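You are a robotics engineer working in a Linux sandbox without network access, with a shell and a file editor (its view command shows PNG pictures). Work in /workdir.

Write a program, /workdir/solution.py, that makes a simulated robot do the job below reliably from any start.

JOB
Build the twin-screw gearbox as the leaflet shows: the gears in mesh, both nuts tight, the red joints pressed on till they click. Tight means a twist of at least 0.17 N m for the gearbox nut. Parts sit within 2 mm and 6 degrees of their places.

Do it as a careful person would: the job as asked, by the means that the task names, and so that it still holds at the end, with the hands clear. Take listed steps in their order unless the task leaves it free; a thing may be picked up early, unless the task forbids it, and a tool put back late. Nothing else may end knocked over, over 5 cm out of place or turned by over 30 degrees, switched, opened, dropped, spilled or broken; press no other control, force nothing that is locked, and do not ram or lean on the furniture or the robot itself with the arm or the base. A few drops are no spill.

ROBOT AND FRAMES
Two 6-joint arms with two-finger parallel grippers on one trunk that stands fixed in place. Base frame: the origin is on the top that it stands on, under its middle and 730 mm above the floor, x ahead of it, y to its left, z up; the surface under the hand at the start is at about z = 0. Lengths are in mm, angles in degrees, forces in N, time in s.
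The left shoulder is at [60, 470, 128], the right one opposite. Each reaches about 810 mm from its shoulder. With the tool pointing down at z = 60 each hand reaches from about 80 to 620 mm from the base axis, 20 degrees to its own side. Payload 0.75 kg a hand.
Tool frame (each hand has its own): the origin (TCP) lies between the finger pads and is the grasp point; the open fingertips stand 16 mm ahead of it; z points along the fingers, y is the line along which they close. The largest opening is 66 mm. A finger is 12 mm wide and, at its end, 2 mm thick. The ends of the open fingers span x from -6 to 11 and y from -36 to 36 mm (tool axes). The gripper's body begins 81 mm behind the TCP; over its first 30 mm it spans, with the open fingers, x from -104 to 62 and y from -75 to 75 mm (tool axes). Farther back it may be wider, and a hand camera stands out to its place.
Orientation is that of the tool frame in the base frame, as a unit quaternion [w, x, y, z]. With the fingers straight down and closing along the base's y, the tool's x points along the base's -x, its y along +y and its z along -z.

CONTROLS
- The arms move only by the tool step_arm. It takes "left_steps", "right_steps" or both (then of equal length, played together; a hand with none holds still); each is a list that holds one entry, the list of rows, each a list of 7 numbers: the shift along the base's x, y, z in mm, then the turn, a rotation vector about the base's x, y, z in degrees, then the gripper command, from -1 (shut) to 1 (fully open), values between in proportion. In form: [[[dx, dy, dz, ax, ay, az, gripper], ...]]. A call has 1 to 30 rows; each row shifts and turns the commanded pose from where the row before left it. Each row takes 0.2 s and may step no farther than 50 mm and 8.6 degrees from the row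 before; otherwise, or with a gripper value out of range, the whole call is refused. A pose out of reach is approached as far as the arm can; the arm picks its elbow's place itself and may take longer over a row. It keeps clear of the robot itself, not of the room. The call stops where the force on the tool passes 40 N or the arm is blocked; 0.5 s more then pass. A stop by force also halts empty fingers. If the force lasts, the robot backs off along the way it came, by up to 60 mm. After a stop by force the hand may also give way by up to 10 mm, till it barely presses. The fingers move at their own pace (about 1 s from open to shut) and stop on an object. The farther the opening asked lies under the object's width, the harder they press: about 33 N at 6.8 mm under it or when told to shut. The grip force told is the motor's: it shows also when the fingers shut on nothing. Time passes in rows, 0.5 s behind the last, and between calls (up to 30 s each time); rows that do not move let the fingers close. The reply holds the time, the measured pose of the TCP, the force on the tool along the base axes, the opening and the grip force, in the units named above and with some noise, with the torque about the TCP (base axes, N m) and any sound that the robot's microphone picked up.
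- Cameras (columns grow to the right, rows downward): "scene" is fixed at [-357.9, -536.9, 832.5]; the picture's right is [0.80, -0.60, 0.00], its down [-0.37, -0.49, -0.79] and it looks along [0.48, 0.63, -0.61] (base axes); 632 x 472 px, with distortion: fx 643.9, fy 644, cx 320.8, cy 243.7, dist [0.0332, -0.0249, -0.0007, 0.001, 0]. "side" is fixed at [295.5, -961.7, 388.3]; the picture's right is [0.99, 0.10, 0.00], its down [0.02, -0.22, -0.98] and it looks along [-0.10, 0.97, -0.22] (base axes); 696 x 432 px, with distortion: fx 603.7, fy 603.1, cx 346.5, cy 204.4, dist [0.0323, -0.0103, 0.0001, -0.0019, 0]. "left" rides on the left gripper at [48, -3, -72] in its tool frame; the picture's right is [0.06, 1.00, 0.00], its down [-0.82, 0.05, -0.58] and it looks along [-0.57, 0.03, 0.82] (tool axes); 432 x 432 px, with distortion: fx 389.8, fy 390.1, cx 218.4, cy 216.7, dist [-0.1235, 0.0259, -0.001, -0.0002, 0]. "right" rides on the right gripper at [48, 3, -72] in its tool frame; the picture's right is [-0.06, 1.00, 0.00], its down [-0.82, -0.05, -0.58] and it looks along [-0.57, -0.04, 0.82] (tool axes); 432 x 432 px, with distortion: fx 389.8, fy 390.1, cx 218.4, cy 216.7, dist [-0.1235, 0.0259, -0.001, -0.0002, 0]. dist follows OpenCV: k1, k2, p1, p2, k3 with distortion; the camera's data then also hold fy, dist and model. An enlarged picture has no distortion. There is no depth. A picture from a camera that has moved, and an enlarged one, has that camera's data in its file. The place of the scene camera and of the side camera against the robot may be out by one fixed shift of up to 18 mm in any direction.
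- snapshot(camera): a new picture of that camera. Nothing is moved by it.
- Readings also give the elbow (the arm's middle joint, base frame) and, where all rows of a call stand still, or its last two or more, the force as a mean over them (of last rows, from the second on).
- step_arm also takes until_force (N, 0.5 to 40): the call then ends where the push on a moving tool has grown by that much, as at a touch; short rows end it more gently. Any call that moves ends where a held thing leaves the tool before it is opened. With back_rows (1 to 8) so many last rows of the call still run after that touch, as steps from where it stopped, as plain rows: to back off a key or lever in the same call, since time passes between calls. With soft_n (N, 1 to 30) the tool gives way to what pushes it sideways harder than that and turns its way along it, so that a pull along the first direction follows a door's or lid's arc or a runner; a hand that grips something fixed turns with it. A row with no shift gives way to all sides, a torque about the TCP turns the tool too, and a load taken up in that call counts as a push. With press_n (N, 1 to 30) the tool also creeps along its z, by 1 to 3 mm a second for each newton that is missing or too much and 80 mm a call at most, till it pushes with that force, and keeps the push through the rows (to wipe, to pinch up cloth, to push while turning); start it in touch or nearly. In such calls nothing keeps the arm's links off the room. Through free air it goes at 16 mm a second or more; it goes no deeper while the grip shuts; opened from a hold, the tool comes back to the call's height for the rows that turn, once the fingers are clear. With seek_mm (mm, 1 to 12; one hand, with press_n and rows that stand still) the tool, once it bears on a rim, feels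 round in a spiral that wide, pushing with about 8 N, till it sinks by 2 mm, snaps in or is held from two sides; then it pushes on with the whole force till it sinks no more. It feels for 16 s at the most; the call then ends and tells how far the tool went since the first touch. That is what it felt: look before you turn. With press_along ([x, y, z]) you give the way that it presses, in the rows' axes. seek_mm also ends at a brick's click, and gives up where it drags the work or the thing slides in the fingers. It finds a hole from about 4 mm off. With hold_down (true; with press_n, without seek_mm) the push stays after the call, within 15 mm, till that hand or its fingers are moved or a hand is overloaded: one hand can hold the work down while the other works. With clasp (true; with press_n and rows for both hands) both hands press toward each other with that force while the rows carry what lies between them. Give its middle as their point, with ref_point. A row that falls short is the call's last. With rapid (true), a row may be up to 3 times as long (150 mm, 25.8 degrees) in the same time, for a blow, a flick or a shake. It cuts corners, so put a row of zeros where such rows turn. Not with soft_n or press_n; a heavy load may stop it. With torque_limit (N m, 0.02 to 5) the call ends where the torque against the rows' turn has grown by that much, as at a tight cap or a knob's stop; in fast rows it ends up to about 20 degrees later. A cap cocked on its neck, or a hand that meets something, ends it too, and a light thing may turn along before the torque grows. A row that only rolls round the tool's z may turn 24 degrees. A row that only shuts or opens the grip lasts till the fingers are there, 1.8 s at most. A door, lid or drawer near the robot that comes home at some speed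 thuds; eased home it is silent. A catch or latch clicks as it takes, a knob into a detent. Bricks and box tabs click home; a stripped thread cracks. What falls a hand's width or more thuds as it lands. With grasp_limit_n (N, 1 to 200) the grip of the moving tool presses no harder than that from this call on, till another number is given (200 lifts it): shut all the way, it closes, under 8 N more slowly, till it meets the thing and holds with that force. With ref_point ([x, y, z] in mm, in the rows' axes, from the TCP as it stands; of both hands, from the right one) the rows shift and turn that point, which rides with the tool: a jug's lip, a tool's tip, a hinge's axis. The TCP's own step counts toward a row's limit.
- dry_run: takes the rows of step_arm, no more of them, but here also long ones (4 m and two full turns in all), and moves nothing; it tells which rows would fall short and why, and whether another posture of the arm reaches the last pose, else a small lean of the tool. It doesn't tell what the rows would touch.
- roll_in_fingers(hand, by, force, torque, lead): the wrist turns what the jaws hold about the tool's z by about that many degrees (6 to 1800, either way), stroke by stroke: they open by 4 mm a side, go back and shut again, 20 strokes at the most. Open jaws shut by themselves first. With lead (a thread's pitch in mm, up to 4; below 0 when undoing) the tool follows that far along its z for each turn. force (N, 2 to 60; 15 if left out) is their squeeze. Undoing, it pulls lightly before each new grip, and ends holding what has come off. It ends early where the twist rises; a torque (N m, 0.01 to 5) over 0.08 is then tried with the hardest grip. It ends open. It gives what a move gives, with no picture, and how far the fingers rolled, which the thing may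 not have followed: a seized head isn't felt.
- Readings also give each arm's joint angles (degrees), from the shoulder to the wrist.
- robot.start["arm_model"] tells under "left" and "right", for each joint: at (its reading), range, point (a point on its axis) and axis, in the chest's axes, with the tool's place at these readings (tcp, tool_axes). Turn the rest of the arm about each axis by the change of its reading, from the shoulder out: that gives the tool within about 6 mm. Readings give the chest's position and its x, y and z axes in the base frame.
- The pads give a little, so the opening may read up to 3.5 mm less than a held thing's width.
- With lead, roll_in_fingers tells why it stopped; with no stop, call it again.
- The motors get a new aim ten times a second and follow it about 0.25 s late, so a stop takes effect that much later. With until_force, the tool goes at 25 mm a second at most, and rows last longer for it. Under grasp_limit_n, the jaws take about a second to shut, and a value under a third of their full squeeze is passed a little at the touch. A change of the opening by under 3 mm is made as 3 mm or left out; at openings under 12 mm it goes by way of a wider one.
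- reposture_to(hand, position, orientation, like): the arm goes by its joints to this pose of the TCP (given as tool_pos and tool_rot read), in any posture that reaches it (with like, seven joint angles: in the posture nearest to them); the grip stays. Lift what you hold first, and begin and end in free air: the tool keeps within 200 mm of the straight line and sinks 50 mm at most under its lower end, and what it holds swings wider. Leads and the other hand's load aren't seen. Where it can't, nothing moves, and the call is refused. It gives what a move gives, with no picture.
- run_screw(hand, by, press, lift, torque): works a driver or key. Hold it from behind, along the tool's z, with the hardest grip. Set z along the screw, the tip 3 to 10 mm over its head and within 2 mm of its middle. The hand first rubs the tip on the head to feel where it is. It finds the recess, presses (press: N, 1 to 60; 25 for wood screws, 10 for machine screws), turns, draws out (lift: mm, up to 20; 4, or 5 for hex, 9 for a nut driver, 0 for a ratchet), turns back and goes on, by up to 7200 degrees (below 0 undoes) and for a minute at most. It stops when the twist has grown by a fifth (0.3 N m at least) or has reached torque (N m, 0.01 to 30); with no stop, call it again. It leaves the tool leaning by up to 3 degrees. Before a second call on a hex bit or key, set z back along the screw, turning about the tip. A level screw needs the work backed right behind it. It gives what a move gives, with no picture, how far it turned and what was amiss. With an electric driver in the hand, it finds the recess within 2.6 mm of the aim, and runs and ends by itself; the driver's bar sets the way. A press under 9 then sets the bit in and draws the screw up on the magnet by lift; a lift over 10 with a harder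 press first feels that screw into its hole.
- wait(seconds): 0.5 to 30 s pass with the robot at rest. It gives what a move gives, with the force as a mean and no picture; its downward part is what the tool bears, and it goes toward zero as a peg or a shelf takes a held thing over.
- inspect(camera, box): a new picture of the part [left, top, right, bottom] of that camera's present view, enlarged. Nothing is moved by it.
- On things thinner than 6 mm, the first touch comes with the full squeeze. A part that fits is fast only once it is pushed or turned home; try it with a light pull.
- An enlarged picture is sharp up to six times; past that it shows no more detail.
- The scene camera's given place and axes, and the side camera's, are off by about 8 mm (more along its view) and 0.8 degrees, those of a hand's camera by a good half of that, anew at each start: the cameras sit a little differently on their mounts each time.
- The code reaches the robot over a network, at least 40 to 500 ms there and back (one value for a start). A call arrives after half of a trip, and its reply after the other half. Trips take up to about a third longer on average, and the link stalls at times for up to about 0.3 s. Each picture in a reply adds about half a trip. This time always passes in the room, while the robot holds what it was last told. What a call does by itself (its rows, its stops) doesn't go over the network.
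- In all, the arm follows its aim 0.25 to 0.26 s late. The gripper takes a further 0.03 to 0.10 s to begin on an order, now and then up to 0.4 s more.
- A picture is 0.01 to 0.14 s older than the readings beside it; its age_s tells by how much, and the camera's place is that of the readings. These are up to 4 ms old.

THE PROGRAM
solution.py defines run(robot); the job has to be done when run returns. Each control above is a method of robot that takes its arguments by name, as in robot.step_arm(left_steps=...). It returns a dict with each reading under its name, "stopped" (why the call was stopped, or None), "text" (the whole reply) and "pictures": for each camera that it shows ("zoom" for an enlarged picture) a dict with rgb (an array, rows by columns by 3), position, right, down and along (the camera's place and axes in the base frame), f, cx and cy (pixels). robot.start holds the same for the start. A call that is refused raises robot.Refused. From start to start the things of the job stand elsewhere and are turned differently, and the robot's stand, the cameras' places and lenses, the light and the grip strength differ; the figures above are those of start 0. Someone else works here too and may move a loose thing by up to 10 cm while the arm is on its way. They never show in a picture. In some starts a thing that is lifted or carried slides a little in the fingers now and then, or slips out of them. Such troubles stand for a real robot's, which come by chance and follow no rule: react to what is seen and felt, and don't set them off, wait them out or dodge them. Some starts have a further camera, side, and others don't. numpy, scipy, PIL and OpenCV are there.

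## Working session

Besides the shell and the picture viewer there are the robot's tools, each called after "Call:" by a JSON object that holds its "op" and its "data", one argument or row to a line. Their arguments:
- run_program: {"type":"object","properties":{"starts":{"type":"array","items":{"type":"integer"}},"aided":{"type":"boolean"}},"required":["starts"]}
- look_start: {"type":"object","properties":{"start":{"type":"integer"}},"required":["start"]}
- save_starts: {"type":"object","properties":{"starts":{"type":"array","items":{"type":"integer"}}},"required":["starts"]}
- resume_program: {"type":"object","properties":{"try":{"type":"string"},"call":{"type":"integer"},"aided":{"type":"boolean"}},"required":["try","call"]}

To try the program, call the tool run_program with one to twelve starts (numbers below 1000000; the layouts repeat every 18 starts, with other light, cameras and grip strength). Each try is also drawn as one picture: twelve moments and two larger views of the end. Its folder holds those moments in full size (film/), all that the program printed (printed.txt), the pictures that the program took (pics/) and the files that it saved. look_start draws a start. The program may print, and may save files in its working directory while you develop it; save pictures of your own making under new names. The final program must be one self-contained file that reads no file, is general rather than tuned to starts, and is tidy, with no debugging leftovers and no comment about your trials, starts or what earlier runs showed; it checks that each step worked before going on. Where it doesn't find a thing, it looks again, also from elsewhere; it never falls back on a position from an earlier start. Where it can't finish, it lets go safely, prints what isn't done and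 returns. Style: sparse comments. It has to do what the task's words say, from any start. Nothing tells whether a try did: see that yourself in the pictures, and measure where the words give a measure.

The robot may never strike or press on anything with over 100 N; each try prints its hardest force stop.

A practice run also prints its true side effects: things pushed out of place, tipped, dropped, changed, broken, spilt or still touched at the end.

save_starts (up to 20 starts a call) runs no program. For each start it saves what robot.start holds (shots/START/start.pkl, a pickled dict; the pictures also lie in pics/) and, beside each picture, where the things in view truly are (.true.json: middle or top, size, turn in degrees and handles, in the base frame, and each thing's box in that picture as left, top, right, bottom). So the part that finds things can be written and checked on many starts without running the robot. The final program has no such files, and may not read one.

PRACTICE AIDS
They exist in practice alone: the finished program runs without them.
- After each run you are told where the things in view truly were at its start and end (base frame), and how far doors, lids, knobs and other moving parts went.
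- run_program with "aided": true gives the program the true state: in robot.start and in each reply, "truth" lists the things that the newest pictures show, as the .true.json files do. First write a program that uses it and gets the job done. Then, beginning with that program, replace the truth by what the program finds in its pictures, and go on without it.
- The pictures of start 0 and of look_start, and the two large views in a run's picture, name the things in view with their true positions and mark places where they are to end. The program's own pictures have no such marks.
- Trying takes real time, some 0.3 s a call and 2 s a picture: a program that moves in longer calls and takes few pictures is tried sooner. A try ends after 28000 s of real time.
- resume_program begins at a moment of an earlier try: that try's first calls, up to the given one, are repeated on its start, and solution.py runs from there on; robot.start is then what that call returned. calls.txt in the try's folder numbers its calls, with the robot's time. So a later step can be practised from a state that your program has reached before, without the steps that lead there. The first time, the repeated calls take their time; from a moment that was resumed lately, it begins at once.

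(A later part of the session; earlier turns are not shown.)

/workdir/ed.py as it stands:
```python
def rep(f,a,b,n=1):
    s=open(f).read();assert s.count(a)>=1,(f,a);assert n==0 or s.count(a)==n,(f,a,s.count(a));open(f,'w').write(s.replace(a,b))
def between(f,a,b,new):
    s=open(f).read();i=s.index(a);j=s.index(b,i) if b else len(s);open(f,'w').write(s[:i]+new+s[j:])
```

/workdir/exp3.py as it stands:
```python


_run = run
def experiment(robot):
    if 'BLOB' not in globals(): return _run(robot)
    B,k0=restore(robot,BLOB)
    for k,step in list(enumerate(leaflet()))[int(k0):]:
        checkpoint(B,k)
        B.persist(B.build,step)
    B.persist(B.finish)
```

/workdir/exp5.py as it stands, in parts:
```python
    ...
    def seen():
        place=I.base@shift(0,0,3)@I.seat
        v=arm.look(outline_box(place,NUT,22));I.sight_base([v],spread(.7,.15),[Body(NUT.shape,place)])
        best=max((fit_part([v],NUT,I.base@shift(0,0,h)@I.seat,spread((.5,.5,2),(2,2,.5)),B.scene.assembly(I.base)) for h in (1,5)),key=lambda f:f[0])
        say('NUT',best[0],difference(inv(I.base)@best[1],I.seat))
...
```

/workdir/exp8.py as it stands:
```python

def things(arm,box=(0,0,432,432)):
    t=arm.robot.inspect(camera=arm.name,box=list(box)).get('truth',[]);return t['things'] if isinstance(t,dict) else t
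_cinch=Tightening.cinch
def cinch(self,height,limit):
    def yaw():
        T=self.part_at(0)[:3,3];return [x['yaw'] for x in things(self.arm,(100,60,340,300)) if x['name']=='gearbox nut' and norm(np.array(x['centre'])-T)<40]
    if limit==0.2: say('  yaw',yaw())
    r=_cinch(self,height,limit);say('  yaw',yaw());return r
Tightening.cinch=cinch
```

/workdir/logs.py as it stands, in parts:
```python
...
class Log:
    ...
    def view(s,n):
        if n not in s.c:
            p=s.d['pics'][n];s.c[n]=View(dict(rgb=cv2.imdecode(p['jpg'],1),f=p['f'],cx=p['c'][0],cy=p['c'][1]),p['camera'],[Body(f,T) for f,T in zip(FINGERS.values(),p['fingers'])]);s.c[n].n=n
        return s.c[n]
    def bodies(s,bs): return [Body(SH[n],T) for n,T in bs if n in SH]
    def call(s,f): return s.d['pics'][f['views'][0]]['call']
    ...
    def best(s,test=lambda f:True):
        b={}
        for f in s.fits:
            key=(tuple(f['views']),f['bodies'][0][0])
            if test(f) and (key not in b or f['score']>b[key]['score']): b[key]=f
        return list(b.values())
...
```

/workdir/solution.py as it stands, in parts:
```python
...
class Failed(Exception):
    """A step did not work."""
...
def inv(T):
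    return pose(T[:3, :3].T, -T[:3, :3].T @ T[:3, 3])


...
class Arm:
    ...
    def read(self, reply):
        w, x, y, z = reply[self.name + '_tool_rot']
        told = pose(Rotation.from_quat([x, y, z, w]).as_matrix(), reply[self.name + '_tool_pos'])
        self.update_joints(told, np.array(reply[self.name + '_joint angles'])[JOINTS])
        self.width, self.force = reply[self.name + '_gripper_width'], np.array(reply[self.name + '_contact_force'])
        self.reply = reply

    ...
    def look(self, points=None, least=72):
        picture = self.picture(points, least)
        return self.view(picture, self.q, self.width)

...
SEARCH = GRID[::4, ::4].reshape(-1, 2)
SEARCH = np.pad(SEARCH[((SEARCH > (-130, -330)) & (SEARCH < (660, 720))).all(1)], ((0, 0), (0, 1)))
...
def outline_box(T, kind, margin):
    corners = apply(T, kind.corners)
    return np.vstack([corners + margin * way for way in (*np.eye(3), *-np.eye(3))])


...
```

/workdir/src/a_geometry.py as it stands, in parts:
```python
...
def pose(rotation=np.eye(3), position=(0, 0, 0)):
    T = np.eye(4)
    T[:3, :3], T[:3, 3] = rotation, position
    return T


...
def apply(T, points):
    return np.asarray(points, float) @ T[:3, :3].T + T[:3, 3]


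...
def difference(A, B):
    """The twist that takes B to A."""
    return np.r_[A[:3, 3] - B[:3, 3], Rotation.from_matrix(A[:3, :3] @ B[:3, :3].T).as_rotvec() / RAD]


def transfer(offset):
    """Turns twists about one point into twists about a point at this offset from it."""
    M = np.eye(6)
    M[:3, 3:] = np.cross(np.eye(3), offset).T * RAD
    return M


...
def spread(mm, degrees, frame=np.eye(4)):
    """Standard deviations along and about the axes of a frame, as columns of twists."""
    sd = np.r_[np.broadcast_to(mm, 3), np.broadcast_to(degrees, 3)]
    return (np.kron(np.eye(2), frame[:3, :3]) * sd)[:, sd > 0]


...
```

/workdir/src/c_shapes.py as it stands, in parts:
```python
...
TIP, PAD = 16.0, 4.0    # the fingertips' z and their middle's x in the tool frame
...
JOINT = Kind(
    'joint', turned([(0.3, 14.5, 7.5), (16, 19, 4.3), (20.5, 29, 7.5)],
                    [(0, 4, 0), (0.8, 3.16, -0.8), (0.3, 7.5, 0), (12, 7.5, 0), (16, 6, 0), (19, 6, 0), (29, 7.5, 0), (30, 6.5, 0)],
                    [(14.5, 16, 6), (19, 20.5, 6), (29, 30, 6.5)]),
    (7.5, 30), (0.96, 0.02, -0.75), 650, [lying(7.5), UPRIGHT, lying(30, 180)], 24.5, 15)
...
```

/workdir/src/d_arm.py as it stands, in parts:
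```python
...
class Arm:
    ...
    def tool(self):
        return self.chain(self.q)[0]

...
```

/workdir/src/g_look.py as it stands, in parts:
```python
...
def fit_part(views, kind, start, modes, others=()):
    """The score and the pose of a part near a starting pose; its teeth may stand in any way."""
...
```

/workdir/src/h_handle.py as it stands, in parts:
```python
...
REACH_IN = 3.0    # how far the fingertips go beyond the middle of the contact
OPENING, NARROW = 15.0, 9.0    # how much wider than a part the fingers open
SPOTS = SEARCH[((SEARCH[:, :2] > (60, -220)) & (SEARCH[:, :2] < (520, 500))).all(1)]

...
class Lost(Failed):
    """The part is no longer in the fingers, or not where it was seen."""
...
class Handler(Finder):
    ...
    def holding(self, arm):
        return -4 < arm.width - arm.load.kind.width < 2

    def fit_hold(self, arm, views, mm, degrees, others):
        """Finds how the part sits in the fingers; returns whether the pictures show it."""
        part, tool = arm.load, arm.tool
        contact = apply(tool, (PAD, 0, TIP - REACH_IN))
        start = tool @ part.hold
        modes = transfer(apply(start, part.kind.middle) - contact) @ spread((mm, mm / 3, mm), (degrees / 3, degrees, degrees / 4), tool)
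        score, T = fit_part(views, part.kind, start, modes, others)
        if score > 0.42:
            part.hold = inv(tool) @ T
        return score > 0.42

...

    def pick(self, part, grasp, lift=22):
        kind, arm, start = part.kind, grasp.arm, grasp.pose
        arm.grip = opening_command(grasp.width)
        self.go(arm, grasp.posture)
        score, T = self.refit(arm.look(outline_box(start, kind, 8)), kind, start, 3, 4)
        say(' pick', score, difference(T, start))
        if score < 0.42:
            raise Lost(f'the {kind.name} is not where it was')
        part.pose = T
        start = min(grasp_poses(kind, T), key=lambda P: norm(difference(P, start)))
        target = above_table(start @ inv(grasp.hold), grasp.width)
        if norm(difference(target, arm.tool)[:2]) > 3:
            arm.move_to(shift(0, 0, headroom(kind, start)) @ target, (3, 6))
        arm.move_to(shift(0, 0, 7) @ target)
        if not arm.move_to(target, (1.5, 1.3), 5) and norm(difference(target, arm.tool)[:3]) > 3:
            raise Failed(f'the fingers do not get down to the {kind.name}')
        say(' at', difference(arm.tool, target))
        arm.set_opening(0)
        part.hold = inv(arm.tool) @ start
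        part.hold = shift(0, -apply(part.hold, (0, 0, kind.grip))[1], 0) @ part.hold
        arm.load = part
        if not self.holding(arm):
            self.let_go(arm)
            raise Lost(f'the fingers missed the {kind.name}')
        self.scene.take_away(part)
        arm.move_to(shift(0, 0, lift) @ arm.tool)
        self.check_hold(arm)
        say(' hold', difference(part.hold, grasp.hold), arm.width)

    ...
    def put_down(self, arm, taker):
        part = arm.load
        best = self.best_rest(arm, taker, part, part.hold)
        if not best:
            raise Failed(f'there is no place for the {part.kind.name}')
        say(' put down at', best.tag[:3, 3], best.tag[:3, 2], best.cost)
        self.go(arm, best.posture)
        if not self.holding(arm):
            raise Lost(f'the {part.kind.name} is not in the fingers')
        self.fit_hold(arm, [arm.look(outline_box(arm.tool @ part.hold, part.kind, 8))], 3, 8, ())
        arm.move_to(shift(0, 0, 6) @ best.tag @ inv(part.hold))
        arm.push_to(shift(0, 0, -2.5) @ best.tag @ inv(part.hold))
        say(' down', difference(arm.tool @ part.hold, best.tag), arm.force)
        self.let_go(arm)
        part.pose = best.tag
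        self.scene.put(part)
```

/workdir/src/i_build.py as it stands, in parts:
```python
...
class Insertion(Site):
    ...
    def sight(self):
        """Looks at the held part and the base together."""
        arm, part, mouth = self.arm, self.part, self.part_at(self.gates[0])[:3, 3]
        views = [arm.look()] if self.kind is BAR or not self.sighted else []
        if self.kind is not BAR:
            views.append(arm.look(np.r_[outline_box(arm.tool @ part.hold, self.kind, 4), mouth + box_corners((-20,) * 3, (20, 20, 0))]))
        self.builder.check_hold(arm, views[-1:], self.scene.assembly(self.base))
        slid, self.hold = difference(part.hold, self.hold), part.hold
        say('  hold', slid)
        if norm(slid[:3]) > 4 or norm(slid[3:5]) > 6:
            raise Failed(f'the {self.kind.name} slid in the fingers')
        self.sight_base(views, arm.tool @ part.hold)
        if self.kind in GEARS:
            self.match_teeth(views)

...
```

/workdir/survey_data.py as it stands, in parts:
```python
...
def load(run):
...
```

```bash
cd /workdir && python3 - <<'E'
from logs import *
import collections,time
S=collections.defaultdict(list)
for r in (0,1,10,16):
    L=Log('022_start%d'%r)
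    for f in L.best():
        w=f['who'].split('<');S[(w[1] if w[0]=='fit_part' else w[0], w[2] if w[1]=='refit' else '',f['bodies'][0][0])].append(f['score'])
for k in sorted(S): print(k,len(S[k]),np.percentile(S[k],[0,10,50,100]))
L=Log('022_start0');seen=set()
for f in L.fits:
    if L.call(f) in(707,712,713) and 'fit_hold' in f['who'] and L.call(f) not in seen:
        seen.add(L.call(f))
        v=L.view(f['views'][0]);F=v.fingers;tool=F[0].pose.copy();tool[:3,3]=(F[0].pose[:3,3]+F[1].pose[:3,3])/2
        start=f['start'][0][1];contact=apply(tool,(PAD,0,TIP-REACH_IN));out=[];best=(0,start);t0=time.time()
        for mm,degrees in (((1.5,.5,1.5),(1,4,1)),((2,.7,2),(4,5,4)),((2,.7,2),(4,5,4)),((5,1,5),(4,20,4))):
            modes=transfer(apply(best[1],JOINT.middle)-contact)@spread(mm,degrees,tool)
            s,T=fit_part([v],JOINT,best[1],modes,L.bodies(f['others']));out.append(round(s,2));best=max(best,(s,T),key=lambda x:x[0])
        print(L.call(f),out,difference(inv(tool)@best[1],inv(tool)@start),time.time()-t0)
E
```

```text
('find_base', '', 'base') 8 [0.65 0.74 0.8  0.84]
('find_mount', '', 'finger') 8 [0.71 0.81 0.88 0.92]
('fit_hold', '', 'bar') 12 [0.84 0.85 0.86 0.9 ]
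('fit_hold', '', 'bush') 64 [0.65 0.69 0.75 0.88]
('fit_hold', '', 'joint') 56 [0.32 0.55 0.73 0.84]
('fit_hold', '', 'large gear') 33 [0.65 0.67 0.71 0.76]
('fit_hold', '', 'nut') 24 [0.65 0.8  0.86 0.92]
('fit_hold', '', 'sleeve') 28 [0.53 0.56 0.63 0.8 ]
('fit_hold', '', 'small gear') 28 [0.5  0.52 0.55 0.62]
('match_teeth', '', 'large gear') 29 [0.39 0.63 0.73 0.86]
('match_teeth', '', 'small gear') 8 [0.   0.15 0.54 0.61]
('measure', '', 'bar') 3 [0.88 0.88 0.88 0.88]
('measure', '', 'bush') 14 [0.79 0.8  0.83 0.86]
('measure', '', 'joint') 17 [0.31 0.65 0.71 0.81]
('measure', '', 'large gear') 8 [0.69 0.71 0.74 0.79]
('measure', '', 'nut') 18 [0.78 0.8  0.85 0.87]
('measure', '', 'sleeve') 7 [0.6  0.65 0.69 0.81]
('measure', '', 'small gear') 8 [0.54 0.54 0.58 0.63]
('refit', 'examine', 'bar') 4 [0.45 0.59 0.92 0.93]
('refit', 'examine', 'bush') 18 [0.74 0.76 0.8  0.86]
('refit', 'examine', 'joint') 14 [0.59 0.65 0.68 0.77]
('refit', 'examine', 'large gear') 8 [0.71 0.71 0.72 0.76]
('refit', 'examine', 'nut') 6 [0.87 0.88 0.88 0.89]
('refit', 'examine', 'sleeve') 17 [0.71 0.75 0.8  0.88]
('refit', 'examine', 'small gear') 10 [0.34 0.35 0.65 0.7 ]
('refit', 'pick', 'bar') 4 [0.86 0.86 0.88 0.92]
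('refit', 'pick', 'bush') 18 [0.75 0.77 0.8  0.87]
('refit', 'pick', 'joint') 12 [0.52 0.64 0.69 0.83]
('refit', 'pick', 'large gear') 8 [0.72 0.74 0.76 0.79]
('refit', 'pick', 'nut') 6 [0.73 0.75 0.81 0.86]
('refit', 'pick', 'sleeve') 7 [0.67 0.7  0.74 0.86]
('refit', 'pick', 'small gear') 8 [0.62 0.63 0.68 0.71]
('sight_base', '', 'base') 416 [0.   0.53 0.7  0.98]
707 [0.33, 0.79, 0.79, 0.79] [-0.63 -3.77  1.17  6.27 -4.09  5.06] 0.2745647430419922
712 [0.37, 0.74, 0.74, 0.74] [-0.59 -3.66  1.12  6.18 -4.03  4.83] 0.2935469150543213
713 [0.34, 0.73, 0.74, 0.74] [-0.6  -3.66  1.11  6.25 -4.03  4.76] 0.3014698028564453
```

```bash
cd /workdir && python3 - <<'E'
from ed import *
f='src/h_handle.py'
between(f,"    def fit_hold(self","    def pick(self",'''    def fit_hold(self, arm, view, others):
        """Finds how the part sits in the fingers; returns whether the picture shows it."""
        part, tool = arm.load, arm.tool
        contact, best = apply(tool, (PAD, 0, TIP - REACH_IN)), (0, None)
        for mm, degrees in SLIDES:
            if best[0] < 0.62:
                start = best[1] if best[0] > 0.3 else tool @ part.hold
                modes = transfer(apply(start, part.kind.middle) - contact) @ spread(mm, degrees, tool)
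                found = fit_part([view], part.kind, start, modes, others)
                best = found if found[0] > best[0] + 0.04 else best
        if best[0] > 0.42:
            part.hold = inv(tool) @ best[1]
        return best[0] > 0.42

    def check_hold(self, arm, view=None, others=()):
        kind = arm.load.kind
        if not self.holding(arm):
            raise Lost(f'the {kind.name} is not in the fingers')
        if view and self.fit_hold(arm, view, others):
            return
        if not self.fit_hold(arm, arm.look(outline_box(arm.tool @ arm.load.hold, kind, 8)), others):
            raise Failed(f'the {kind.name} does not show in the fingers')

''')
rep(f,"self.fit_hold(arm, [arm.look(outline_box(arm.tool @ part.hold, part.kind, 8))], 3, 8, ())","self.fit_hold(arm, arm.look(outline_box(arm.tool @ part.hold, part.kind, 8)), ())")
rep(f,"SPOTS = SEARCH","""# how far a part may have slid in the fingers, along and about the tool's axes, the likeliest first
SLIDES = [((1.5, 0.5, 1.5), (1, 4, 1)), ((2, 0.7, 2), (4, 5, 4)), ((4, 0.7, 4), (2, 12, 2)), ((6, 1, 6), (3, 28, 3))]
SPOTS = SEARCH""")
rep('src/i_build.py',"self.builder.check_hold(arm, views[-1:], ","self.builder.check_hold(arm, views[-1], ")
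E
./mk.sh exp3.py exp8.py dbg.py && python3 -m pyflakes solution.py 2>&1 | head; timeout 300 python3 t_plan.py 1 8
```

```text
python3.13: No module named pyflakes
1 (290, 110) 12s bu:(0) bu:(0) la:(0) la:(0) sm:L-10(5) sm:(1) sl:(0) sl:(0) ba:(1) nu:(0) nu:R+0(8)>(0) bu:L+10(6) bu:R+0(8)>(0) jo:L+45(14) jo:R-45(13)
8 (240, 110) 13s bu:(0) bu:(0) la:L+10(6) la:(0) sm:(2) sm:(0) sl:(0) sl:(0) ba:(1) nu:(0) nu:(1) bu:R+10(7) bu:(0) jo:L-90(24)>L-45(12) jo:R+45(14)
```

```bash
cd /workdir && head -40 t_fake.py | cut -c1-200; cat > lint.py <<'E'
import ast,builtins,symtable,sys,re
src=open(sys.argv[1] if len(sys.argv)>1 else 'solution.py').read();top=symtable.symtable(src,'s','exec')
G={s.get_name() for s in top.get_symbols() if s.is_assigned() or s.is_imported() or s.is_namespace()}|set(dir(builtins));used=set()
def walk(t):
    for s in t.get_symbols():
        if s.is_global() and s.is_referenced():
            used.add(s.get_name())
            if s.get_name() not in G: print('undefined',s.get_name(),'in',t.get_name())
        elif t.get_type()=='function' and s.is_local() and not s.is_referenced() and not s.is_free() and s.get_name() not in('_','self') and not any(s.get_name() in [x.get_name() for x in c.get_symbols()] for c in t.get_children()): print('unused local',s.get_name(),'in',t.get_name())
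    for c in t.get_children(): walk(c)
walk(top)
print('unused globals',sorted(G-set(dir(builtins))-used))
T=ast.parse(src);defs={n.name for c in ast.walk(T) if isinstance(c,ast.ClassDef) for n in c.body if isinstance(n,ast.FunctionDef)}
st={n.attr for n in ast.walk(T) if isinstance(n,ast.Attribute) and isinstance(n.ctx,ast.Store)};ld={n.attr for n in ast.walk(T) if isinstance(n,ast.Attribute) and isinstance(n.ctx,ast.Load)}
print('unused attrs',sorted((defs|st)-ld))
own={n.attr for n in ast.walk(T) if isinstance(n,ast.Attribute) and isinstance(n.value,ast.Name) and n.value.id in('self','arm','part','kind','builder','scene','step','way','grasp')}
print('unknown attrs',sorted(own-defs-st))
E
cat src/*.py > /tmp/s.py; python3 lint.py /tmp/s.py | grep -v "undefined say\|undefined checkpoint"
```

```text
from dev import *
import time
class R: start=pickle.load(open('shots/3/start.pkl','rb'))
arms=[Arm(R,n) for n in('left','right')];P=Planner(arms)
for a in arms:
    a.follow=lambda w,a=a:(print(np.array(w)),setattr(a,'q',w[-1]))
    t=time.time();print(a.q);P.park(a);print(time.time()-t)
for x,y in ((290,130),(80,130),(60,330),(260,330),(460,420),(230,560),(470,160),(290,60)):
    t=time.time();b=P.viewpoint(arms[0],np.array([x,y,0]),400);T=arms[0].chain(b[1])[0];print(x,y,b,T[:3,3],T[:3,2],time.time()-t);P.travel(arms[0],b[1])
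unused local .0 in genexpr
unused local border in outlines
unused local M in outlines
unused local .0 in genexpr
unused local side in finger_section
unused local x in rectangle
unused local y in rectangle
unused local z in rectangle
unused local corner in rectangle
unused local z in teeth
unused local lines in teeth
unused local .0 in genexpr
unused local tool in fingers
unused local width in fingers
unused local .0 in genexpr
unused local .0 in genexpr
unused local gone in take_in
unused local width in hand_balls
unused local tag in lambda
unused local .0 in genexpr
unused local margin in outline_box
unused local corners in outline_box
unused local robot in __init__
unused local centre in calibrate
unused local distance in calibrate
unused local .0 in genexpr
unused local place in best_grasp
unused local more in best_grasp
unused local .0 in genexpr
unused local kind in pair
unused local y in pair
unused local z in pair
unused local gates in pair
unused local .0 in genexpr
unused local .0 in genexpr
unused local holds in seatings
unused local width in seatings
unused local arm in lambda
unused local arm in lambda
unused local .0 in genexpr
unused globals ['finger_shape', 'run']
unused attrs []
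unknown attrs ['cost', 'lean', 'posture']
```

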